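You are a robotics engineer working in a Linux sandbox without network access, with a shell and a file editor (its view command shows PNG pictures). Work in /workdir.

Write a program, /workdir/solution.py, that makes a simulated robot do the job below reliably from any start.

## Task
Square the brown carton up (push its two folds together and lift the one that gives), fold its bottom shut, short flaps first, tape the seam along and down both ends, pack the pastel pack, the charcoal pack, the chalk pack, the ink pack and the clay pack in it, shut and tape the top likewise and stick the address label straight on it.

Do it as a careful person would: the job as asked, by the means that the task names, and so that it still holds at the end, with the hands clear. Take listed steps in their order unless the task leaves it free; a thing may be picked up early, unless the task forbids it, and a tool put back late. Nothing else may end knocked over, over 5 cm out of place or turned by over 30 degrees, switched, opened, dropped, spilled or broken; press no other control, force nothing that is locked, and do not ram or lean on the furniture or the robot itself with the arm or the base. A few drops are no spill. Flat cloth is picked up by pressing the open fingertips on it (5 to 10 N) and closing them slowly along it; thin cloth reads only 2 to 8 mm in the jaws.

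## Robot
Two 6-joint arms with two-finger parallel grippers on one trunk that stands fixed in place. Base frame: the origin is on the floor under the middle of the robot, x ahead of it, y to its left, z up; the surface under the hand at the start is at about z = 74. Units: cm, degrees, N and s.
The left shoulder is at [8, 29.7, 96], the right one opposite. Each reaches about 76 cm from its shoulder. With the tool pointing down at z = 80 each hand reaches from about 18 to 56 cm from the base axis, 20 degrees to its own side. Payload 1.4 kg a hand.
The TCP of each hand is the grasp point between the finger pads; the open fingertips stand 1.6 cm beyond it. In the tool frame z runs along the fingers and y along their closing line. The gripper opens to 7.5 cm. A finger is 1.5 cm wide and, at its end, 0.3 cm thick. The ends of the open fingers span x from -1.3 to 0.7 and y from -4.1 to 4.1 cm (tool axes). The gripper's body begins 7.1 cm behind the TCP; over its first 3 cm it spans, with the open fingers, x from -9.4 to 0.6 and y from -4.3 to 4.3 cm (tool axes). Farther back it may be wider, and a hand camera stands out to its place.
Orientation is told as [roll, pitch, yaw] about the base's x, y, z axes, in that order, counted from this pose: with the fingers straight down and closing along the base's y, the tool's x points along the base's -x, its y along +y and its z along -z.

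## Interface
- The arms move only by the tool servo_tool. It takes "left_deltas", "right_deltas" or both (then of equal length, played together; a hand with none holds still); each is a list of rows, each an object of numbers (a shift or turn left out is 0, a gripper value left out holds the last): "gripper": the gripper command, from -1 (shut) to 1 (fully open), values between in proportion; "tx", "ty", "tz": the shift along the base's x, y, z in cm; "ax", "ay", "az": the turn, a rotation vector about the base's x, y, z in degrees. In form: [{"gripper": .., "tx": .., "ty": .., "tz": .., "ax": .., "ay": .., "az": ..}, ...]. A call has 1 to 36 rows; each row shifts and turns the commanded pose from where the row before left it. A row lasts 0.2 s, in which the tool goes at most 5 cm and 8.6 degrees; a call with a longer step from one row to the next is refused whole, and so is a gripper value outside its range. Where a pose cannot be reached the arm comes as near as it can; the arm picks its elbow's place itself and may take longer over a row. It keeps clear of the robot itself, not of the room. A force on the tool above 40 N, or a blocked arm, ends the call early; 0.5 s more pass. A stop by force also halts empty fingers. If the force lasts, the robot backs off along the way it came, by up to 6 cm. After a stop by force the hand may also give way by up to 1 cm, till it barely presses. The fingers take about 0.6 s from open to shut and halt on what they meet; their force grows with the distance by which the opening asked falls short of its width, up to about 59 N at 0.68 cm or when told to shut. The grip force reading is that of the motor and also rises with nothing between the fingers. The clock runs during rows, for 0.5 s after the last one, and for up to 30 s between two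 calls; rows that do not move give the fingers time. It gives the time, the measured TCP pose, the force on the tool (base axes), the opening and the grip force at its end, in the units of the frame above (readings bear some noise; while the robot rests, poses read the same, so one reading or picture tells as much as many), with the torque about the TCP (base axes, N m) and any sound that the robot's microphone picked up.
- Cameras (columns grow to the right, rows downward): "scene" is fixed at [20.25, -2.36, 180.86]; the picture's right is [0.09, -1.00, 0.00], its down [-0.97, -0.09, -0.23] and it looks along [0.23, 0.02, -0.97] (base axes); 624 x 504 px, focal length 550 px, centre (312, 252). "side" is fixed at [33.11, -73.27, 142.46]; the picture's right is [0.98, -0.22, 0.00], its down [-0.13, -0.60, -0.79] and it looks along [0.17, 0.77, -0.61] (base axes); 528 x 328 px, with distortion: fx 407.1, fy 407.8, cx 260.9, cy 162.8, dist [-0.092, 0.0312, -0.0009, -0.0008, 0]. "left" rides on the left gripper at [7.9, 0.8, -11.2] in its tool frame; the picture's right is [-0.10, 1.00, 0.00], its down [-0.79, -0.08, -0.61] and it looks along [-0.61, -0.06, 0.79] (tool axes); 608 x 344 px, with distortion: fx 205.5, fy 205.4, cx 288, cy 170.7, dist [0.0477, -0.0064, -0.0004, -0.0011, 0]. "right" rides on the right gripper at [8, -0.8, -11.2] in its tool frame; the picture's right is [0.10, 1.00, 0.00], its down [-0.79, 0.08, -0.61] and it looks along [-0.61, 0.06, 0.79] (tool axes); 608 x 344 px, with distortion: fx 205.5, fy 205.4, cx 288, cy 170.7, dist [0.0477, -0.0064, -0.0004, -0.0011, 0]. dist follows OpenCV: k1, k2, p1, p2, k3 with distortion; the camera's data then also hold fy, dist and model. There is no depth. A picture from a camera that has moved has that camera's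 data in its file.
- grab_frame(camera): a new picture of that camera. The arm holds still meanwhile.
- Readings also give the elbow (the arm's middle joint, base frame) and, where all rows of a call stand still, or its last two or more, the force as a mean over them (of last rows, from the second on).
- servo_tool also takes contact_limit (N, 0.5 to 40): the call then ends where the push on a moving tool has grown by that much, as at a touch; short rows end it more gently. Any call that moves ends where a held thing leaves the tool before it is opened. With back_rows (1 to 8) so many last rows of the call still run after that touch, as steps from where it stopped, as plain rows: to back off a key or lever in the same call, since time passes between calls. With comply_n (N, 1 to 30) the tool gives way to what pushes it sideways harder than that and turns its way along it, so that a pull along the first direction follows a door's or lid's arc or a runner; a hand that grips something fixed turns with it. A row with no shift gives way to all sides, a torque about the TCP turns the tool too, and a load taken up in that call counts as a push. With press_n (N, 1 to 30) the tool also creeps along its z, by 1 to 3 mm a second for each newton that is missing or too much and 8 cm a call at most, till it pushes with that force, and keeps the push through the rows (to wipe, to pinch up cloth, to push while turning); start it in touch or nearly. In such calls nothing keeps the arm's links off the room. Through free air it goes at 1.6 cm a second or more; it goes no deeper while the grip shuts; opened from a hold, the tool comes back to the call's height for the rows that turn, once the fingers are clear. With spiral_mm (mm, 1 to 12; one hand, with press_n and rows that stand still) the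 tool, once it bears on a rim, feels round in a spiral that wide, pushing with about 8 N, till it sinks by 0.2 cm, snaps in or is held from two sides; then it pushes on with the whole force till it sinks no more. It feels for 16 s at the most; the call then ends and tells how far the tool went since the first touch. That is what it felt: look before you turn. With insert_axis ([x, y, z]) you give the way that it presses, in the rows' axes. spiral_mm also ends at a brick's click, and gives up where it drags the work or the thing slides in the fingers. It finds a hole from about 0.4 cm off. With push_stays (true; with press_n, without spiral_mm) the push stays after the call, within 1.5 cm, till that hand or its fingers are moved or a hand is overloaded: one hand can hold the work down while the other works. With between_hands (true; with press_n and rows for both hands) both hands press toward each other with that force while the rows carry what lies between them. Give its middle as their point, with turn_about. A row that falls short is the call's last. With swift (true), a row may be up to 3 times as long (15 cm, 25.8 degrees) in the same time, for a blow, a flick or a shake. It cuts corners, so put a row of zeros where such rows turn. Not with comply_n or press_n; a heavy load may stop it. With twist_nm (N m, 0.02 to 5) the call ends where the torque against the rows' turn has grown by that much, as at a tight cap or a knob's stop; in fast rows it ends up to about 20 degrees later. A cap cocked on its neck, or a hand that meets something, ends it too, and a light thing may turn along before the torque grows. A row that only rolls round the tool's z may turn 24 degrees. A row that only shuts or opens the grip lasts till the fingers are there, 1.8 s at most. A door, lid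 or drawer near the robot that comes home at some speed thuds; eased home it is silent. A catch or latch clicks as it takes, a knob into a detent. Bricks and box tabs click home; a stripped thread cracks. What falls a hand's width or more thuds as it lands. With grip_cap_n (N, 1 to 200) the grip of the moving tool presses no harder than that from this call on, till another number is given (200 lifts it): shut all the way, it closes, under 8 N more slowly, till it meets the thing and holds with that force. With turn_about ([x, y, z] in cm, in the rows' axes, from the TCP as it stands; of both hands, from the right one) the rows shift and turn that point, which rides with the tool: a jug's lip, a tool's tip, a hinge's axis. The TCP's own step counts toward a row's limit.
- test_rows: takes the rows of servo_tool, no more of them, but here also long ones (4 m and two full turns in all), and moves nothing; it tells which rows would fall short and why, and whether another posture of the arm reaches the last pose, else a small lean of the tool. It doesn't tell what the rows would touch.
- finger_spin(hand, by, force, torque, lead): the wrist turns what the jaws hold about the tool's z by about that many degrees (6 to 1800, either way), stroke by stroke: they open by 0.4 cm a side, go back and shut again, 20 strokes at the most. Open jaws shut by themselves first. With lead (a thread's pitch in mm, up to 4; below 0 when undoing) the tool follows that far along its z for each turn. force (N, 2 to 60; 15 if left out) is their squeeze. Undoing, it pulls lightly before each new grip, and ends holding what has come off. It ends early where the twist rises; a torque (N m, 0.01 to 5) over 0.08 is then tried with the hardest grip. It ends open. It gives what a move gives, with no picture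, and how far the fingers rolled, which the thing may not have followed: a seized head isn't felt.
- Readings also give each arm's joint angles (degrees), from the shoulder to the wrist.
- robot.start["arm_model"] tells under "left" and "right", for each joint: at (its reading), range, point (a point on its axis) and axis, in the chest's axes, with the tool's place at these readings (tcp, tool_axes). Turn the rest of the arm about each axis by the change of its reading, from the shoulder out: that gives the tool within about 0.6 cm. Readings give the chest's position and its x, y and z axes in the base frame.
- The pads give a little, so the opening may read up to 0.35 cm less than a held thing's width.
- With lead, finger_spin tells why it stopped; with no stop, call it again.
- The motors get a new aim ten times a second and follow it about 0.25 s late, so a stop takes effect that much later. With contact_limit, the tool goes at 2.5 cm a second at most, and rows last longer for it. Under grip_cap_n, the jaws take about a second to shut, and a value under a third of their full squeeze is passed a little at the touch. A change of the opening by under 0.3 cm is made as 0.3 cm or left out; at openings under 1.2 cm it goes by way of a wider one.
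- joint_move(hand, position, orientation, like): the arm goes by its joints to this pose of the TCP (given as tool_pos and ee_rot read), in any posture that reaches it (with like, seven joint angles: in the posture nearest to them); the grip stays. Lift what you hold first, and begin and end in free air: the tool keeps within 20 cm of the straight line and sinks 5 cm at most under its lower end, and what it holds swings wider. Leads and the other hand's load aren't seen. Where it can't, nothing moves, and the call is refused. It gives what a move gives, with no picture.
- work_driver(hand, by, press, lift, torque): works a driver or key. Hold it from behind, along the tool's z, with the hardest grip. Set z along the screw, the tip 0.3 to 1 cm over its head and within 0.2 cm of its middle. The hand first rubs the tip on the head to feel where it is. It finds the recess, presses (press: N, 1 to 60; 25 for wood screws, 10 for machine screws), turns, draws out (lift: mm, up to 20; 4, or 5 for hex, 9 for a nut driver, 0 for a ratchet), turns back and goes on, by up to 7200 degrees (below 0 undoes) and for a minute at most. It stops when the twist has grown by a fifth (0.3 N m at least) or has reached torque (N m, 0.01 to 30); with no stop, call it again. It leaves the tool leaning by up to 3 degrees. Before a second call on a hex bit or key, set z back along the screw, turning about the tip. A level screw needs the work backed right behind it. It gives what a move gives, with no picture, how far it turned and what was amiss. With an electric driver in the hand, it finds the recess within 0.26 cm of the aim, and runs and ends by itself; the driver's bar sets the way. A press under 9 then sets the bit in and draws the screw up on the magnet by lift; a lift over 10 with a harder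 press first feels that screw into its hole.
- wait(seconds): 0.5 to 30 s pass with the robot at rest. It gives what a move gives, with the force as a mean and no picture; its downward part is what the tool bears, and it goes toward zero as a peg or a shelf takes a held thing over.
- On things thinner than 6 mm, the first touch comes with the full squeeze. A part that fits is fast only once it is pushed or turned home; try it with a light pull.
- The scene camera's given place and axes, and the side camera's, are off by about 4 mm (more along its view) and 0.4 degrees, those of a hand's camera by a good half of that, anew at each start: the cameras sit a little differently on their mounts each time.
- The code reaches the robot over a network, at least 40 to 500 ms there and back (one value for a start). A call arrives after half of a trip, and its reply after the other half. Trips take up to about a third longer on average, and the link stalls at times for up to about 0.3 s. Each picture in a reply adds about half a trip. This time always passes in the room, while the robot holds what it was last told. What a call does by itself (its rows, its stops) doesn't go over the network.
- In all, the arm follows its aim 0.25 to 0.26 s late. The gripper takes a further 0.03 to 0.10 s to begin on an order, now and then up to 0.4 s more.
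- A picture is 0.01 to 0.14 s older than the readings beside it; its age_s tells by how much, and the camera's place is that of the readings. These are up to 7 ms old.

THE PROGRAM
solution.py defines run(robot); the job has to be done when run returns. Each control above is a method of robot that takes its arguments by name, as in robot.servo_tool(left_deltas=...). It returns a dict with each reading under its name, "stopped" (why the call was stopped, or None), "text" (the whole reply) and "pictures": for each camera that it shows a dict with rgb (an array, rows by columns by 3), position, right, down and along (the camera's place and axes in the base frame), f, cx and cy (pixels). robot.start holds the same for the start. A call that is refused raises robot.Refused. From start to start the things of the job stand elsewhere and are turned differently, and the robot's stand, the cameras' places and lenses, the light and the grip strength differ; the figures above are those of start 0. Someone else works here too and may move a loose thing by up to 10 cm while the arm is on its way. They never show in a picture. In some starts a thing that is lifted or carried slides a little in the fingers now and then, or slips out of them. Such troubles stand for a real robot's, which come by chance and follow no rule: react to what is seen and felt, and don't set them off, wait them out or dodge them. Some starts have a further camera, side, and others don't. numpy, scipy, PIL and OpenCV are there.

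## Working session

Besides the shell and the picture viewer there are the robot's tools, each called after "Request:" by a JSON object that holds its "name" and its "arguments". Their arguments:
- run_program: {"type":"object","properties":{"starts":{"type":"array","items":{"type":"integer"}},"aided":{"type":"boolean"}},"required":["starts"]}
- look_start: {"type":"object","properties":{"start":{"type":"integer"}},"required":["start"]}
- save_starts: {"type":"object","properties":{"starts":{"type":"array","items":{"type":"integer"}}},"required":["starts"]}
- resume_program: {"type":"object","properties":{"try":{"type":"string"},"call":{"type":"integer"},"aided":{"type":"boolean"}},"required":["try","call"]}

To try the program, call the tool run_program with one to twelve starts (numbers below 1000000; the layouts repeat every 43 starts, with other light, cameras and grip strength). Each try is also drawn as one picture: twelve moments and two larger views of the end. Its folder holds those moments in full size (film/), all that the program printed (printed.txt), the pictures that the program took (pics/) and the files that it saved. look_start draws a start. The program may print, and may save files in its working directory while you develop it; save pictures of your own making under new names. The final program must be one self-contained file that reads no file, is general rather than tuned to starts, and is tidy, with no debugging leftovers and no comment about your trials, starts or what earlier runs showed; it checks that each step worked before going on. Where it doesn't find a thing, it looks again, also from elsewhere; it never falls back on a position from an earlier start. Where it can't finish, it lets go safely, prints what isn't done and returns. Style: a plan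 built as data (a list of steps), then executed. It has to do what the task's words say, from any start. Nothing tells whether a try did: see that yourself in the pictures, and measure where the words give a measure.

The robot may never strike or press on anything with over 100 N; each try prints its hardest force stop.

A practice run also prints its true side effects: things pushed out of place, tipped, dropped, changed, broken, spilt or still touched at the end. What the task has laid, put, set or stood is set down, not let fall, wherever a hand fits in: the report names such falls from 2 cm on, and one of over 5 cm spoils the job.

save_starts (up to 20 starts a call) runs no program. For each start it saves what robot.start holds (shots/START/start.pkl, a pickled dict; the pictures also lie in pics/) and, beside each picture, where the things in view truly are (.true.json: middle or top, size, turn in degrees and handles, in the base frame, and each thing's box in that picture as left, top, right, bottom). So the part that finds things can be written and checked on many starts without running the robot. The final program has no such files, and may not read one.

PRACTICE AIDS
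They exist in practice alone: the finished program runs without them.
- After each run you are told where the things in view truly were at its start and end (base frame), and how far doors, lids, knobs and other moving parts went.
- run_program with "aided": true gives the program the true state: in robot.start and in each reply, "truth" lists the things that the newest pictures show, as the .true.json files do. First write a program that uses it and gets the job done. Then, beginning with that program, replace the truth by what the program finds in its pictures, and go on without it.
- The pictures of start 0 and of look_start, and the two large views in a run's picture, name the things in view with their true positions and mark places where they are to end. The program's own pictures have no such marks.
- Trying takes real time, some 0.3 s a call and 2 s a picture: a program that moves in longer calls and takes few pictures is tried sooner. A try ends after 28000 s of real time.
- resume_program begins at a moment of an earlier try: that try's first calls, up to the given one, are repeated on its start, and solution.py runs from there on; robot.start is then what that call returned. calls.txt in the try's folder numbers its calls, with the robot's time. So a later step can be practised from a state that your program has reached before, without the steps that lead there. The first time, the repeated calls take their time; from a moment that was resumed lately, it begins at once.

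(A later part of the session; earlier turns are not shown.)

```bash
cd /workdir; wc -l parts/*
```

```text
   94 parts/p0_head.py
  268 parts/p1_motion.py
  148 parts/p2_sight.py
  180 parts/p3_things.py
  222 parts/p4_job.py
  217 parts/p5_square.py
  215 parts/p6_flaps.py
  200 parts/p7_tape.py
  158 parts/p8_packs.py
   98 parts/p9_plan.py
 1800 total
```

```bash
cd /workdir; cat parts/p0*.py parts/p1*.py
```

```text
"""Squares up, tapes, packs, shuts and labels the brown carton.

Lengths are in cm, angles in degrees and forces in N, in the robot's base frame.
A pose is a pair (point, rotation matrix).
"""
import cv2
import numpy as np
from scipy.ndimage import distance_transform_edt, map_coordinates
from scipy.optimize import least_squares, minimize
from scipy.spatial.transform import Rotation

X, Y, Z = np.eye(3)
DOWN = np.diag([-1.0, 1.0, -1.0])
SIDE = {"left": 1, "right": -1}
UNMOVED = (np.zeros(3), np.eye(3))
TABLE = 74.0


class Failed(Exception):
    """A step did not work. It may name an earlier step from which the work has to be done again."""

    def __init__(self, words, redo=None):
        super().__init__(words)
        self.redo = redo


def vec(*values):
    return np.array(values, float)


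def norm(v):
    return np.linalg.norm(v, axis=-1)


def unit(v):
    return v / norm(v)[..., None]


def sin(degrees):
    return np.sin(np.radians(degrees))


def cos(degrees):
    return np.cos(np.radians(degrees))


def heading(v):
    return np.degrees(np.arctan2(v[..., 1], v[..., 0]))


def wrap(degrees, period=360):
    return (degrees + period / 2) % period - period / 2


def turn(axis, degrees):
    return Rotation.from_rotvec(np.multiply.outer(np.radians(degrees), unit(axis))).as_matrix()


def turn_between(a, b):
    return Rotation.from_matrix(b @ a.T).as_rotvec(degrees=True)


def frame(z, x):
    """The rotation whose z axis is z and whose x axis is nearest to x."""
    z = unit(z)
    y = unit(np.cross(z, x))
    return np.stack([np.cross(y, z), y, z], -1)


def at_height(point, z):
    return vec(point[0], point[1], z)


def shifted(pose, by):
    return pose[0] + by, pose[1]


def backed(pose, by):
    """The pose drawn back along its fingers."""
    return pose[0] - by * pose[1][:, 2], pose[1]


def compose(outer, inner):
    return outer[0] + outer[1] @ inner[0], outer[1] @ inner[1]


def undo(pose):
    return -pose[0] @ pose[1], pose[1].T


def placing(spot, point, rotation):
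    """The pose that puts a spot given in tool axes on a point."""
    return point - rotation @ spot, rotation


# ---------------------------------------------------------------- the arms

UPPER_ARM, FOREARM, WRIST, HAND, HAND_OFFSET, ELBOW_KINK = 26.4, 25.22, 7.4, 16.63, 4.4, 13.76
JOINT_LOW, JOINT_HIGH = vec(-148, -88, 27, -88, 2, -118), vec(173, 118, 175, 88, 178, 118)
JOINT_STIFFNESS = vec(80, 80, 80, 10, 10, 10) * 100
OPEN, NO_LOAD = 7.5, np.zeros((0, 4))


def arm_base(hand):
    return vec(6, 30 * SIDE[hand], 96)


def forward(hand, q):
    """Tool point, tool axes and the chain shoulder, elbow, wrist, hand for joint angles (..., 6)."""
    s = SIDE[hand]
    q1, q2, q3, q4, q5, q6 = (q[..., i, None] for i in range(6))
    out = cos(q1) * X - s * sin(q1) * Y
    side = np.cross(Z, out)
    shoulder = arm_base(hand) + 2 * out
    elbow = shoulder + UPPER_ARM * (sin(q2) * out + cos(q2) * Z)
    wrist = elbow + FOREARM * (sin(q2 + q3 - ELBOW_KINK) * out + cos(q2 + q3 - ELBOW_KINK) * Z)
    link = sin(q2 + q3 + q4) * out + cos(q2 + q3 + q4) * Z
    root = wrist + WRIST * link
    z = sin(q5) * link - s * cos(q5) * side
    across = sin(q5) * side + s * cos(q5) * link
    y = cos(q6) * across - s * sin(q6) * np.cross(z, across)
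    x = np.cross(y, z)
    return root + HAND * z + HAND_OFFSET * x, np.stack([x, y, z], -1), (shoulder, elbow, wrist, root)


def inverse(hand, point, rotation):
    """Joint angles for poses, and their margin in degrees; an arm near full stretch has little margin, too."""
    s = SIDE[hand]
    x, y, z = (rotation[..., i] for i in range(3))
    d = point - HAND * z - HAND_OFFSET * x - arm_base(hand)
    out = unit(d * (1, 1, 0))
    side = np.cross(Z, out)
    swing = np.degrees(np.arcsin(np.clip((z * side).sum(-1), -1, 1)))
    pitch = np.degrees(np.arctan2(-z[..., 2], (z * out).sum(-1)))
    link = cos(pitch)[..., None] * out - sin(pitch)[..., None] * Z
    u, v = (d * out).sum(-1) - 2 - WRIST * cos(pitch), d[..., 2] + WRIST * sin(pitch)
    span = np.hypot(u, v)
    bend = np.degrees(np.arccos(np.clip((span ** 2 - UPPER_ARM ** 2 - FOREARM ** 2) / (2 * UPPER_ARM * FOREARM), -1, cos(14.5))))
    q2 = np.degrees(np.arctan2(u, v) - np.arctan2(FOREARM * sin(bend), UPPER_ARM + FOREARM * cos(bend)))
    q3 = bend + ELBOW_KINK
    across = cos(swing)[..., None] * side - sin(swing)[..., None] * link
    roll = np.degrees(np.arctan2((np.cross(across, y) * z).sum(-1), (across * y).sum(-1)))
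    q = np.stack([-s * heading(d), q2, q3, pitch - q2 - q3 + 90, 90 + s * swing, -s * roll], -1)
    slack = UPPER_ARM + FOREARM - span
    return q, np.minimum(np.minimum(q - JOINT_LOW, JOINT_HIGH - q).min(-1), 2.5 * (slack - 0.4))


def stacked(poses):
    return np.array([pose[0] for pose in poses]), np.array([pose[1] for pose in poses])


def truly(hand, q, errors):
    """The pose of an arm that reads these joint angles, given the errors of its six joints and of its place."""
    return shifted(forward(hand, q + errors[:6]), errors[6:])


def commands(hand, poses, errors):
    """What to ask of an arm with these errors; at a joint's limit, the tool's turn gives way."""
    points, rotations = stacked(poses)
    for _ in range(3):
        q = np.clip(inverse(hand, points - errors[6:], rotations)[0] - errors[:6], JOINT_LOW + 1, JOINT_HIGH - 1)
        rotations = truly(hand, q, errors)[1]
    return list(zip(*forward(hand, q)[:2]))


def pushing(hand, pose, spot, force):
    """The aim with which the soft joints bring a spot of the tool to bear with this force at this pose."""
    q = inverse(hand, *pose)[0]
    point, rotation, _ = forward(hand, q + np.vstack([np.zeros(6), 0.01 * np.eye(6)]))
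    spots = point + rotation @ spot
    torque = (spots[1:] - spots[0]) @ force / np.radians(0.01)
    return forward(hand, np.clip(q + np.degrees(torque / JOINT_STIFFNESS), JOINT_LOW + 1, JOINT_HIGH - 1))[:2]


def bearing(hand, spot, point, rotation, force):
    """The aim with which a spot of the tool bears on a point with this force."""
    return pushing(hand, placing(spot, point, rotation), spot, force)


def hand_balls(width):
    """Balls (x, y, z, radius) in tool axes that fill the gripper and its camera."""
    finger = [(-0.3, 0.2, 1.0, 0.6), (-0.6, 0.3, -0.8, 1.0), (-2.2, 0.3, -1.0, 0.7), (-0.8, 0.7, -3.2, 1.3),
              (-3.8, 0.5, -3.4, 1.2), (-1.0, 0.9, -5.8, 1.5), (-4.0, 0.8, -5.8, 1.5), (-6.6, 0.6, -6.0, 1.3)]
    balls = [(x, s * (y + width / 2), z, r) for x, y, z, r in finger for s in (-1, 1)]
    balls += [(x, y, -8.8, 1.8) for x in (-1.2, -4.4, -7.6) for y in (-3, 0, 3)]
    balls += [(-4.4, 0, -12.5, 3.3), (1.5, 0, -12, 1.0), (4.5, 0, -12, 1.0), (8.5, 0, -12.2, 2.0)]
    return np.array(balls)


def arm_balls(hand, q, balls):
    """Centres (..., n, 3) and radii (n) of the balls of a whole arm."""
    point, rotation, (shoulder, elbow, wrist, root) = forward(hand, q)
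    motor = root + 5.2 * np.cross(unit(root - wrist), unit(np.cross(Z, wrist - arm_base(hand))))
    links = [elbow + f * (wrist - elbow) for f in (0, 0.25, 0.5, 0.75, 1)] + [root, motor, (shoulder + elbow) / 2]
    tool = point[..., None, :] + balls[:, :3] @ np.swapaxes(rotation, -1, -2)
    return np.concatenate([np.stack(links, -2), tool], -2), np.r_[5, 4, 3.6, 3.6, 4, 4, 3.4, 4.5, balls[:, 3]]


def block(centre, half, rotation=np.eye(3)):
    return vec(*centre), rotation, vec(*half)


def block_distance(solid, points):
    centre, rotation, half = solid
    d = np.abs((points - centre) @ rotation) - half
    return norm(np.maximum(d, 0)) + np.minimum(d.max(-1), 0)


def part_way(a, b, share):
    return a[0] + share * (b[0] - a[0]), Rotation.from_rotvec(share * turn_between(a[1], b[1]), degrees=True).as_matrix() @ a[1]


class Rig:
    """Moves the arms, and knows what they must keep clear of."""

    def __init__(self, robot):
        self.robot, self.reading = robot, robot.start
        self.errors = dict.fromkeys(SIDE, np.zeros(9))
        self.aim, self.asked = ({hand: self.read_pose(hand) for hand in SIDE} for _ in range(2))
        self.load = dict.fromkeys(SIDE, NO_LOAD)
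        self.solids = {"table": block((80, 0, TABLE - 5), (70, 120, 5)), "mount": block((-5, 0, 86), (20, 45, 3)),
                       "mast": block((-4, 0, 130), (3, 3, 45))}
        self.random = np.random.default_rng(0)

    def read_pose(self, hand):
        rotation = Rotation.from_euler("xyz", self.reading[hand + "_ee_rot"], degrees=True).as_matrix()
        return vec(*self.reading[hand + "_tool_pos"]), rotation @ DOWN

    def corrected(self, hand, pose):
        return truly(hand, inverse(hand, *pose)[0], self.errors[hand])

    def pose(self, hand):
        return self.corrected(hand, self.read_pose(hand))

    def spot(self, hand, spot):
        point, rotation = self.pose(hand)
        return point + rotation @ spot

    def width(self, hand):
        return self.reading[hand + "_width"]

    def force(self, hand):
        return vec(*self.reading[hand + "_force"])

    def call(self, control, **arguments):
        reply = getattr(self.robot, control)(**arguments)
        if "left_tool_pos" in reply:
            self.reading = reply
        return reply

    def wait(self, seconds):
        self.call("wait", seconds=seconds)

    def play(self, paths, widths=None, hold=0, may_stop=False, **options):
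        """Runs the hands through lists of poses, a row each. Where they may stop, it tells why they did."""
        count = max(len(path) for path in paths.values()) + hold
        paths = {hand: path + path[-1:] * (count - len(path)) for hand, path in paths.items()}
        for first in range(0, count, 36):
            deltas = {}
            for hand, path in paths.items():
                rows = deltas[hand + "_deltas"] = []
                for pose in commands(hand, path[first:first + 36], self.errors[hand]):
                    shift, spin = pose[0] - self.asked[hand][0], turn_between(self.asked[hand][1], pose[1])
                    share = 1 / max(1, norm(shift) / 4.95, norm(spin) / 8.5)
                    rows.append(dict(zip(("tx", "ty", "tz", "ax", "ay", "az"), (share * np.r_[shift, spin]).round(4).tolist())))
                    self.asked[hand] = part_way(self.asked[hand], pose, share)
                self.aim[hand] = path[-1]
                if first == 0 and hand in (widths or {}):
                    rows[0]["gripper"] = float(np.clip(2 * widths[hand] / OPEN - 1, -1, 1))
            reply = self.call("servo_tool", **deltas, **options)
            stop = reply["stopped"] or ("out of reach" if "out of reach" in reply["text"] else None)
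            if stop:
                for hand in paths:
                    self.aim[hand], self.asked[hand] = self.pose(hand), self.read_pose(hand)
                if may_stop:
                    return stop
                raise Failed(f"the move was stopped: {stop}")
        return None

    def follow(self, ways, speed=3.0, spin=7.0, **options):
        """Moves the hands together on straight lines through lists of poses."""
        paths = {hand: [self.aim[hand]] for hand in ways}
        for goals in zip(*ways.values()):
            count = 1
            for hand, goal in zip(ways, goals):
                last = paths[hand][-1]
                joints = np.abs(inverse(hand, *goal)[0] - inverse(hand, *last)[0]).max()
                count = max(count, norm(goal[0] - last[0]) / speed, norm(turn_between(last[1], goal[1])) / spin, joints / 9)
            for hand, goal in zip(ways, goals):
                last = paths[hand][-1]
                paths[hand] += [part_way(last, goal, share) for share in np.linspace(0, 1, int(count + 1.9999))[1:]]
        return self.play({hand: path[1:] for hand, path in paths.items()}, **options)

    def line(self, hand, *poses, width=None, **options):
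        return self.follow({hand: poses}, widths=None if width is None else {hand: width}, **options)

    def shift(self, hand, by, **options):
        return self.line(hand, shifted(self.aim[hand], by), **options)

    def grip(self, hand, width, **options):
        if self.line(hand, self.aim[hand], width=width, hold=3, may_stop=True, **options):
            self.wait(0.5)

    def settle(self, hand, point, within=0.2, tries=2):
        """Takes out what friction and load leave between the tool and a point."""
        for _ in range(tries):
            error = point - self.pose(hand)[0]
            if norm(error) > within:
                self.shift(hand, error, hold=1)

    def clearance(self, hand, q, width=None, ignore=(), other=True):
        """The least gap between an arm, with its load, and the solids and the other arm."""
        balls = np.vstack([hand_balls(self.width(hand) if width is None else width), self.load[hand]])
        centres, radii = arm_balls(hand, q, balls)
        gaps = [(block_distance(solid, centres) - radii).min(-1) for name, solid in self.solids.items()
                if not name.startswith(ignore)]
        if other:
            far = "right" if hand == "left" else "left"
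            balls = np.vstack([hand_balls(self.width(far)), self.load[far]])
            others, sizes = arm_balls(far, inverse(far, *self.pose(far))[0], balls)
            squares = (centres ** 2).sum(-1)[..., None] + (others ** 2).sum(-1) - 2 * centres @ others.T
            gaps.append((np.sqrt(np.maximum(squares, 0)) - radii[:, None] - sizes).min((-1, -2)) - 1)
        return np.min(gaps, 0)

    def route(self, hand, goal, width, ignore):
        """Joint angles through which an arm gets to a pose with room to spare."""
        (start, _), (end, margin) = inverse(hand, *self.aim[hand]), inverse(hand, *goal)
        if margin < 0:
            raise Failed(f"the {hand} arm cannot reach {goal[0].round()}")
        ends = self.clearance(hand, np.array([start, end]), width, ignore)
        f = np.linspace(0, 1, 25)
        wanted = np.minimum(3, np.minimum(ends[0] - 0.3 + 8 * f, ends[1] - 0.3 + 8 * (1 - f)))
        mix = np.array([np.interp(f, (0, 1 / 3, 2 / 3, 1), row) for row in np.eye(4)]).T
        best, cost, spread = start + np.linspace(0, 1, 4)[:, None] * (end - start), np.inf, 0
        for spread in (0, 15, 25, 25, 15, 30, 10, 20, 10, 30, 10, 5):
            ways = best + np.zeros((60 if spread else 1, 1, 1))
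            ways[:, 1:3] += spread * self.random.normal(size=(len(ways), 1, 6)) * (0.7, 1, 1, 1, 1, 0.5)
            ways[:, 1:3] += spread * self.random.normal(size=(len(ways), 2, 6)) * 0.4
            ways[:, 1:3] = np.clip(ways[:, 1:3], JOINT_LOW + (5, 60, 32, 2, 8, 0), JOINT_HIGH - (5, 5, 4, 2, 8, 0))
            lack = np.maximum(wanted - self.clearance(hand, mix @ ways, width, ignore), 0).max(-1)
            costs = 400 * lack + np.abs(np.diff(ways, axis=1)).max(-1).sum(-1)
            if costs.min() < cost:
                best, cost, short = ways[costs.argmin()], costs.min(), lack[costs.argmin()]
            if short < 0.2:
                break
        if short > 2:
            raise Failed(f"the {hand} arm finds no free way to {goal[0].round()}")
        return best

    def travel(self, hand, goal, width=None, ignore=(), speed=4.6, spin=8.0, hold=0):
        """Moves a hand through free air, round what is in the way."""
        way = self.route(hand, goal, None if width is None else max(width, self.width(hand)), ignore)
        f = np.linspace(0, 3, 241)
        q = np.array([np.interp(f, range(4), joint) for joint in way.T]).T
        points, rotations, _ = forward(hand, q)
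        spins = Rotation.from_matrix(rotations[1:] @ np.swapaxes(rotations[:-1], 1, 2)).magnitude()
        rows = np.max([norm(np.diff(points, axis=0)) / speed, np.degrees(spins) / spin, np.abs(np.diff(q, axis=0)).max(1) / 10], 0)
        rows = np.r_[0, np.cumsum(rows * np.interp(f[1:], (0, 0.3, 2.6, 3), (1.6, 1, 1, 1.8)) + 1e-6)]
        marks = np.interp(np.linspace(0, rows[-1], int(rows[-1]) + 2)[1:], rows, f)
        points, rotations, _ = forward(hand, np.array([np.interp(marks, range(4), joint) for joint in way.T]).T)
        self.play({hand: list(zip(points, rotations))}, None if width is None else {hand: width}, hold)
```

```bash
cd /workdir; cat parts/p2*.py parts/p3*.py
```

```text
# ---------------------------------------------------------------- pictures

# Hues as (log red/green, log blue/green), counted from the blue mat's.
HUES = {
    "mat": [(0, 0), (0.08, -0.03), (-0.06, 0.04)],
    "grey": [(0.24, -0.17), (0.32, -0.25)],
    "brown": [(0.48, -0.48), (0.56, -0.58)],
    "orange": [(0.7, -0.72), (0.82, -0.95), (0.92, -1.3)],
    "yellow": [(0.42, -0.9), (0.5, -1.3)],
    "red": [(0.72, -0.3), (1.0, -0.34), (1.35, -0.5)],
    "green": [(0.05, -0.42), (-0.15, -0.56), (-0.35, -0.72)],
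    "blue": [(0.1, 0.17), (0, 0.3), (-0.12, 0.45)],
}
COLOURS = list(HUES) + ["dark", "white", "hidden"]
HIDDEN = COLOURS.index("hidden")
MAT_TONE = vec(-0.25, 0.16, 4.7)
CORNERS = np.array([(x, y, z) for x in (-1, 1) for y in (-1, 1) for z in (-1, 1)])


def colour_map(rgb):
    """For each pixel, its place in COLOURS."""
    log = np.log(cv2.GaussianBlur(rgb.astype(np.float32), (0, 0), 0.6) + 4)
    tone = np.stack([log[..., 0] - log[..., 1], log[..., 2] - log[..., 1], log.mean(-1)], -1)
    mat = (norm(tone[..., :2] - MAT_TONE[:2]) < 0.2) & (tone[..., 2] > 3.8)
    tone -= np.median(tone[mat], 0) if mat.sum() > 3000 else MAT_TONE
    colours = np.argmin([np.min([np.hypot(tone[..., 0] - a, tone[..., 1] - b) for a, b in hues], 0) for hues in HUES.values()], 0)
    mat = (norm(tone[..., :2]) < 0.1).astype(np.float32)
    light = tone[..., 2] - cv2.blur(mat * tone[..., 2], (51, 51)) / (cv2.blur(mat, (51, 51)) + 0.02)
    grey = colours == COLOURS.index("grey")
    colours[grey & (light < -0.3)] = COLOURS.index("dark")
    colours[grey & (light > 0.3)] = COLOURS.index("white")
    return colours.astype(np.uint8)


def corners(solid):
    centre, rotation, half = solid
    return centre + (CORNERS * half) @ rotation.T


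def hand_parts(pose, width):
    """The fingers and the gripper's body as convex sets of points."""
    finger = np.array([(x, y, z) for z, wide, thick in ((1.8, 1.2, 0.5), (-4.5, 7, 2.4), (-7.1, 9, 2.4))
                       for x in (0.9, -wide) for y in (width / 2 - 0.15, width / 2 + thick)])
    body = corners(block((-4.4, 0, -8.6), (5.2, 5.5, 1.7)))
    return [pose[0] + part @ pose[1].T for part in (finger, finger * (1, -1, 1), body)]


class View:
    """A picture sorted into colours, with the robot's own arms blanked."""

    def __init__(self, picture, rig=None, correction=UNMOVED):
        rotation = Rotation.from_matrix(np.array([picture[name] for name in ("right", "down", "along")]).T).as_matrix()
        self.origin, self.axes = compose(correction, (vec(*picture["position"]), rotation))
        self.focal = vec(picture["f"], picture.get("fy", picture["f"]))
        self.centre = vec(picture["cx"], picture["cy"])
        self.rgb = picture["rgb"]
        if "dist" in picture:
            matrix = np.array([(self.focal[0], 0, self.centre[0]), (0, self.focal[1], self.centre[1]), (0, 0, 1)])
            self.rgb = cv2.undistort(self.rgb, matrix, vec(*picture["dist"]))
        self.colours = colour_map(self.rgb)
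        hidden = (self.rgb.max(-1) == 0).astype(np.uint8) if "dist" in picture else np.zeros_like(self.colours)
        for hand in SIDE if rig else ():
            pose = rig.pose(hand)
            hidden |= self.outline(hand_parts(pose, rig.width(hand)))
            if norm(pose[0] - self.origin) > 15:
                centres, radii = arm_balls(hand, inverse(hand, *pose)[0], hand_balls(0)[-4:])
                for pixel, depth, radius in zip(self.project(centres), self.depth(centres), radii + 1):
                    if depth > radius:
                        cv2.circle(hidden, tuple(pixel.astype(int).tolist()), int(self.focal[0] * radius / depth), 1, -1)
        self.colours[hidden > 0] = HIDDEN

    def depth(self, points):
        return (points - self.origin) @ self.axes[:, 2]

    def project(self, points):
        local = (points - self.origin) @ self.axes
        return self.centre + self.focal * np.clip(local[..., :2] / np.maximum(local[..., 2:], 0.5), -20, 20)

    def on_level(self, pixels, z):
        """Where the sight lines of pixels meet a height."""
        rays = np.concatenate([(pixels - self.centre) / self.focal, np.ones_like(pixels[..., :1])], -1) @ self.axes.T
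        return self.origin + rays * (z - self.origin[2]) / np.minimum(rays[..., 2:], -1e-3)

    def weights(self, other=0.0, **weights):
        return np.array([weights.get(name, 0 if name == "hidden" else other) for name in COLOURS], np.float32)[self.colours]

    def colour_at(self, points):
        pixels = self.project(points).round().astype(int)
        inside = ((pixels >= 0) & (pixels < self.colours.shape[::-1])).all(-1)
        pixels = pixels * inside[..., None]
        return np.array(COLOURS)[np.where(inside, self.colours[pixels[..., 1], pixels[..., 0]], HIDDEN)]

    def outline(self, parts):
        """The pixels that convex sets of points cover."""
        mask = np.zeros_like(self.colours)
        for part in parts:
            if self.depth(part).max() > 1:
                cv2.fillConvexPoly(mask, cv2.convexHull((self.project(part) * 16).round().astype(np.int32)), 1, shift=4)
        return mask

    def blank(self, *solids):
        self.colours[self.outline([corners(solid) for solid in solids]) > 0] = HIDDEN

    def share(self, parts, *colours):
        """The part of an outline's visible pixels that has one of these colours, and their number."""
        seen = self.colours[(self.outline(parts) > 0) & (self.colours != HIDDEN)]
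        return np.isin(seen, [COLOURS.index(name) for name in colours]).sum() / max(len(seen), 1), len(seen)

    def patches(self, z, least, *colours):
        """The points, at a height, of each patch of these colours that covers so many square cm; largest first."""
        mask = np.isin(self.colours, [COLOURS.index(name) for name in colours]).astype(np.uint8)
        mask = cv2.morphologyEx(cv2.morphologyEx(mask, cv2.MORPH_OPEN, np.ones((2, 2))), cv2.MORPH_CLOSE, np.ones((3, 3)))
        count, labels, stats, _ = cv2.connectedComponentsWithStats(mask)
        found = []
        for label in 1 + np.flatnonzero(stats[1:, 4] > 12):
            points = self.on_level(np.argwhere(labels == label)[:, ::-1].astype(float), z)
            area = np.sum(self.depth(points) ** 3) / self.focal.prod() / (self.origin[2] - z)
            if area > least:
                found.append((area, points))
        return [points for _, points in sorted(found, key=lambda item: -item[0])]

    def spots(self, z, apart, *colours):
        """The thickest spots of these colours, at a height and so far apart."""
        mask = np.isin(self.colours, [COLOURS.index(name) for name in colours]).astype(np.uint8)
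        thickness = cv2.distanceTransform(cv2.morphologyEx(mask, cv2.MORPH_CLOSE, np.ones((2, 2))), cv2.DIST_L2, 5)
        rows, columns = np.nonzero((thickness >= cv2.dilate(thickness, np.ones((7, 7)))) & (thickness > 1.5))
        points = self.on_level(np.stack([columns, rows], -1).astype(float), z)
        sizes, found = thickness[rows, columns] * self.depth(points) / self.focal[0], []
        for i in np.argsort(-sizes):
            if 0.45 < sizes[i] < 5 and all(norm(points[i, :2] - other) > apart for other in found):
                found.append(points[i, :2])
        return found

    def fit(self, layers, starts, steps, doubt=lambda values: 0):
        """The values with which a shape best covers its colours.

        Each layer is a function from values to convex parts, with a weight for each pixel.
        """
        def cost(values):
            return doubt(values) - sum(cv2.sumElems(cv2.copyTo(weights, self.outline(shape(values))))[0] for shape, weights in layers)

        def refine(values, scale):
            simplex = values + scale * np.vstack([np.zeros(len(steps)), np.diag(steps)])
            return minimize(cost, values, method="Nelder-Mead", options=dict(initial_simplex=simplex, xatol=0.1 * scale, fatol=1e9)).x

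        best = min((refine(values, 1) for values in sorted((vec(*start) for start in starts), key=cost)[:4]), key=cost)
        return refine(refine(best, 0.5), 0.25)

# ---------------------------------------------------------------- the things; a place is (x, y, yaw)

PACKS = {"pastel": ("orange", vec(8.5, 5.6, 2.4)), "charcoal": ("dark", vec(10, 4, 2.2)),
         "chalk": ("green", vec(8.2, 5.2, 2.8)), "ink": ("blue", vec(6.2, 4.2, 4)), "clay": ("red", vec(7, 4.5, 2.4))}
LABEL, LABEL_Z = vec(11.4, 7.6, 0), 81.5
GUN_Z, ROLL, ROLLER, GUN_WEIGHT_AT = 76.9, vec(13, 2.6, 0), vec(23.5, -3.5, 0), vec(11, 1, 0)
HALF_LONG, HALF_SHORT, FLAP = 11.2, 7.7, 7.5
FLAPS = ("left", "right", "near", "far")
BOTTOM_UP, UPRIGHT, LID = 91.3, 84.3, 0.55  # the heights of the upper short flaps' creases, and of the shut lid over them


def on(place, local, z=0):
    """Points given in a place's own axes, their heights counted from z."""
    return vec(place[0], place[1], z) + np.asarray(local) @ turn(Z, place[2]).T


def standing(place, size, floor=TABLE):
    return block((place[0], place[1], floor + size[2] / 2), vec(*size) / 2, turn(Z, place[2]))


def disc(centre, radius, low, high):
    return np.array([centre + vec(radius * cos(a), radius * sin(a), z) for a in range(0, 360, 20) for z in (low, high)])


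def flat_panels(place):
    panels = ((7.5, 22, 25.3, 0.2), (-11, 15, 24.5, 0.4), (11, 15, 24.5, 0.8), (-7.5, 22, 25.3, 1.1))
    return [block(on(place, (s, 0, up), TABLE), (long / 2, wide / 2, 0.18), turn(Z, place[2])) for s, long, wide, up in panels]


def flat_shape(place):
    return [corners(panel) for panel in flat_panels(place)]


def gun_handle(place):
    return [on(place, corners(block((0.3, 0, 0), (6.3, 1.15, 1.5))), GUN_Z), on(place, disc(ROLL, 3.6, 2.7, 2.8), GUN_Z)]


def gun_roll(place):
    return [on(place, disc(ROLL, 5.3, -2.4, 2.4), GUN_Z)]


def label_shape(place, z=LABEL_Z):
    return [corners(standing(place, LABEL, z))]


def middle(points):
    return points[:, :2].mean(0)


def find_flat(view, near=None):
    """The place of the flat carton; its yaw runs along its length, to the left."""
    weights = view.weights(brown=1, mat=-1)
    spots = [near[:2]] if near is not None else [middle(p) for p in view.patches(TABLE, 60, "brown") if middle(p)[0] < 70]
    starts = [(x + dx, y + dy, yaw) for x, y in spots[:3] for dx in (-4, 0, 4) for dy in (-4, 0, 4) for yaw in range(50, 131, 10)]
    if starts:
        place = view.fit([(flat_shape, weights)], starts, (2, 2, 5))
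        if view.share(flat_shape(place), "brown")[0] > 0.85:
            return place
    return None


def axes(place):
    """The ways along the carton to its left end, and across it away from the robot."""
    return turn(Z, place[2]) @ X, turn(Z, place[2]) @ -Y


def tube_shape(place):
    """The walls of the squared carton that lies on a short side; a fourth value is the angle at its corners."""
    along, across = axes(place)
    foot = [at_height(place, TABLE) + side * HALF_SHORT * along for side in (-1, 1)]
    ring = foot + [point + 2 * HALF_LONG * (sin(place[3]) * Z + cos(place[3]) * along) for point in foot[::-1]]
    return [np.array([point + end * across for point in (ring[i - 1], ring[i]) for end in (-12.4, 12.4)]) for i in range(4)]


def carton_shape(place, crease, flaps):
    """The standing carton with its flaps folded by these angles; a fourth value is the angle at its corners."""
    a, b = turn(Z, place[2] + (90 - place[3]) / 2) @ X * HALF_LONG, turn(Z, place[2] + (90 + place[3]) / 2) @ X * HALF_SHORT
    parts, floor = [], []
    for out, edge, angle in zip((a, -a, b, -b), (b, b, a, a), (flaps[name] for name in FLAPS)):
        rim = at_height(place, crease + 0.2) + out + np.array([edge, -edge])
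        inward = -unit(out - edge * (out @ edge) / (edge @ edge))
        floor.append(rim - (crease + 0.2 - TABLE) * Z)
        parts += [np.vstack([rim, floor[-1]]), np.vstack([rim, rim + FLAP * (cos(angle) * Z + sin(angle) * inward)])]
    return parts + [np.vstack(floor)] * (crease == UPRIGHT)


def find_brown(view, shape, near, slack=4):
    """The place and corner angle with which a shape of the carton fits the picture."""
    weights = view.weights(brown=1, orange=0.5, mat=-1)
    expected, scale = np.r_[near[:3], 90], vec(1, 1, 4, slack)
    far = [middle(patch) for patch in view.patches(TABLE + 10, 80, "brown", "orange") if norm(middle(patch) - near[:2]) < 25]
    for starts in ([expected + (x, y, yaw, 0) for x in (-2, 0, 2) for y in (-2, 0, 2) for yaw in (-10, 0, 10)],
                   [(x, y, near[2] + yaw, 90) for x, y in far[:2] for yaw in range(-90, 90, 15)]):
        if starts:
            place = view.fit([(shape, weights)], starts, (1, 1, 4, 4), lambda values: 4 * np.abs((values - expected) / scale).sum())
            bare, count = view.share(shape(place), "mat")
            brown = view.share(shape(place), "brown", "orange")[0]
            if bare < 0.06 and brown > 0.55 and count > 0.35 * view.outline(shape(place)).sum():
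                return place
    return None


def find_pack(view, name, likely, floor=TABLE):
    """The place of a pack that lies flat at a height, at a spot that is likely."""
    colour, size = PACKS[name]

    def shape(place, grown=0):
        return [corners(standing(place, size + (grown, grown, 0), floor))]

    def band(place):
        return [on(place, size * [(x, y, 1) for x in (0.14, 0.42) for y in (-0.46, 0.46)], floor)]

    body = view.weights(-1, **{"grey": 0.3, "white": 0.3, "brown": -0.7, colour: 1})
    layers = [(shape, 1.3 * body), (lambda place: shape(place, 1.6), -0.3 * body), (band, view.weights(white=0.7, **{colour: -0.7}))]
    best, best_mark = None, 0.55
    for x, y in [spot for spot in view.spots(floor + size[2], 4, colour) if likely(spot)][:8]:
        starts = [(x + d * cos(yaw), y + d * sin(yaw), yaw) for yaw in range(0, 360, 20) for d in (0, 1.5, 3)]
        place = view.fit(layers, starts, (1, 1, 8))
        (own, count), (wide, wide_count) = (view.share(shape(place, grown), colour, "white", "grey") for grown in (0, 2.4))
        spill = (wide * wide_count - own * count) / max(wide_count - count, 1)
        mark = min(own, 3 * view.share(shape(place), colour)[0], 0.2 + view.share(band(place), "white", "grey")[0],
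                   1.3 * count / max(view.outline(shape(place)).sum(), 1)) - 0.6 * max(spill - 0.25, 0)
        if mark > best_mark:
            best, best_mark = place, mark
    return best


def find_gun(view, near=None):
    """The place of the tape gun's handle; its yaw points to the nose."""
    layers = [(gun_handle, view.weights(-1, red=1)), (gun_roll, view.weights(-1, red=0.5, orange=1, yellow=0.5, brown=0.4))]
    spots = [middle(patch) for patch in view.patches(GUN_Z + 2, 8, "red")]
    starts = [(*(spot - turn(Z, yaw)[:2] @ part), yaw) for spot in spots for part in (0 * ROLL, ROLL) for yaw in range(-180, 180, 15)]
    starts = starts if near is None else [near] + [start for start in starts if norm(near[:2] - start[:2]) < 14]
    if starts:
        place = view.fit(layers, starts, (1, 1, 5))
        (red, count), (roll, _) = view.share(gun_handle(place)[:1], "red"), view.share(gun_roll(place), "red", "orange", "brown")
        if red > 0.7 and roll > 0.7 and count > 0.4 * view.outline(gun_handle(place)[:1]).sum() > 0:
            return place
    return None


def find_label(view, z=LABEL_Z, near=None):
    """The place of the address label; its yaw runs along its length."""
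    weights = view.weights(-1, white=1, grey=-0.2, dark=-0.5)
    best, best_mark = None, 0.45
    for patch in view.patches(z, 25, "white"):
        x, y = middle(patch)
        if np.ptp(patch, axis=0).max() > 20 or (norm(near[:2] - (x, y)) > 14 if near is not None else not (45 < x < 95 and -45 < y < 5)):
            continue
        place = view.fit([(lambda p: label_shape(p, z), weights)], [(x, y, yaw) for yaw in range(-90, 90, 10)], (1, 1, 5))
        rim = on(place, [(x, y, 0) for x in range(-2, 7) for y in (-4.8, 4.8)], z)
        mark = view.share(label_shape(place, z), "white", "grey")[0] - np.mean(view.colour_at(rim) == "white")
        if mark > best_mark:
            best, best_mark = vec(place[0], place[1], wrap(place[2], 180)), mark
    return best


def find_room(view):
    """The table's front edge, and solids for the wall, the board and the cloth."""
    patches = view.patches(TABLE, 40, "mat")
    if not patches:
        raise Failed("the table is not in view")
    mat = np.vstack([patch for patch in patches if abs(middle(patch)[1] - 5) < 50 and 15 < middle(patch)[0] < 95])
    front, left = np.percentile(mat[:, 0], 0.3), np.percentile(mat[:, 1], 99.8)
    lines = np.arange(0, 31, 3)
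    ends = np.array([np.max(mat[abs(mat[:, 1] - y) < 1, 0], initial=55) for y in lines])
    slope = np.median([(ends[j] - ends[i]) / (lines[j] - lines[i]) for j in range(len(lines)) for i in range(j)])
    board = (np.median(ends - slope * lines), 0, -np.degrees(np.arctan(np.clip(slope, -0.3, 0.3))))
    right = max([y for y in range(-20, 0) if view.colour_at(on(board, (3.5, y, 0), TABLE)) == "mat"], default=-20)
    solids = {"wall": block((50, max(left, 40) + 6, 110), (90, 5, 60)),
              "board": block(on(board, (5, right + 30, 95)), (5, 30, 21), turn(Z, board[2]))}
    cloth = [patch for patch in view.patches(TABLE + 2, 25, "yellow") if middle(patch)[1] < -30]
    low, high = np.percentile(cloth[0], (0.5, 99.5), axis=0) if cloth else (vec(35, -70, 76), vec(65, -42, 76))
    solids["cloth"] = block((low + high) / 2, (high - low) / 2 + (0, 0, 3))
    return front, solids


def around(place, distance):
    return lambda spot: norm(spot - place[:2]) < distance
```

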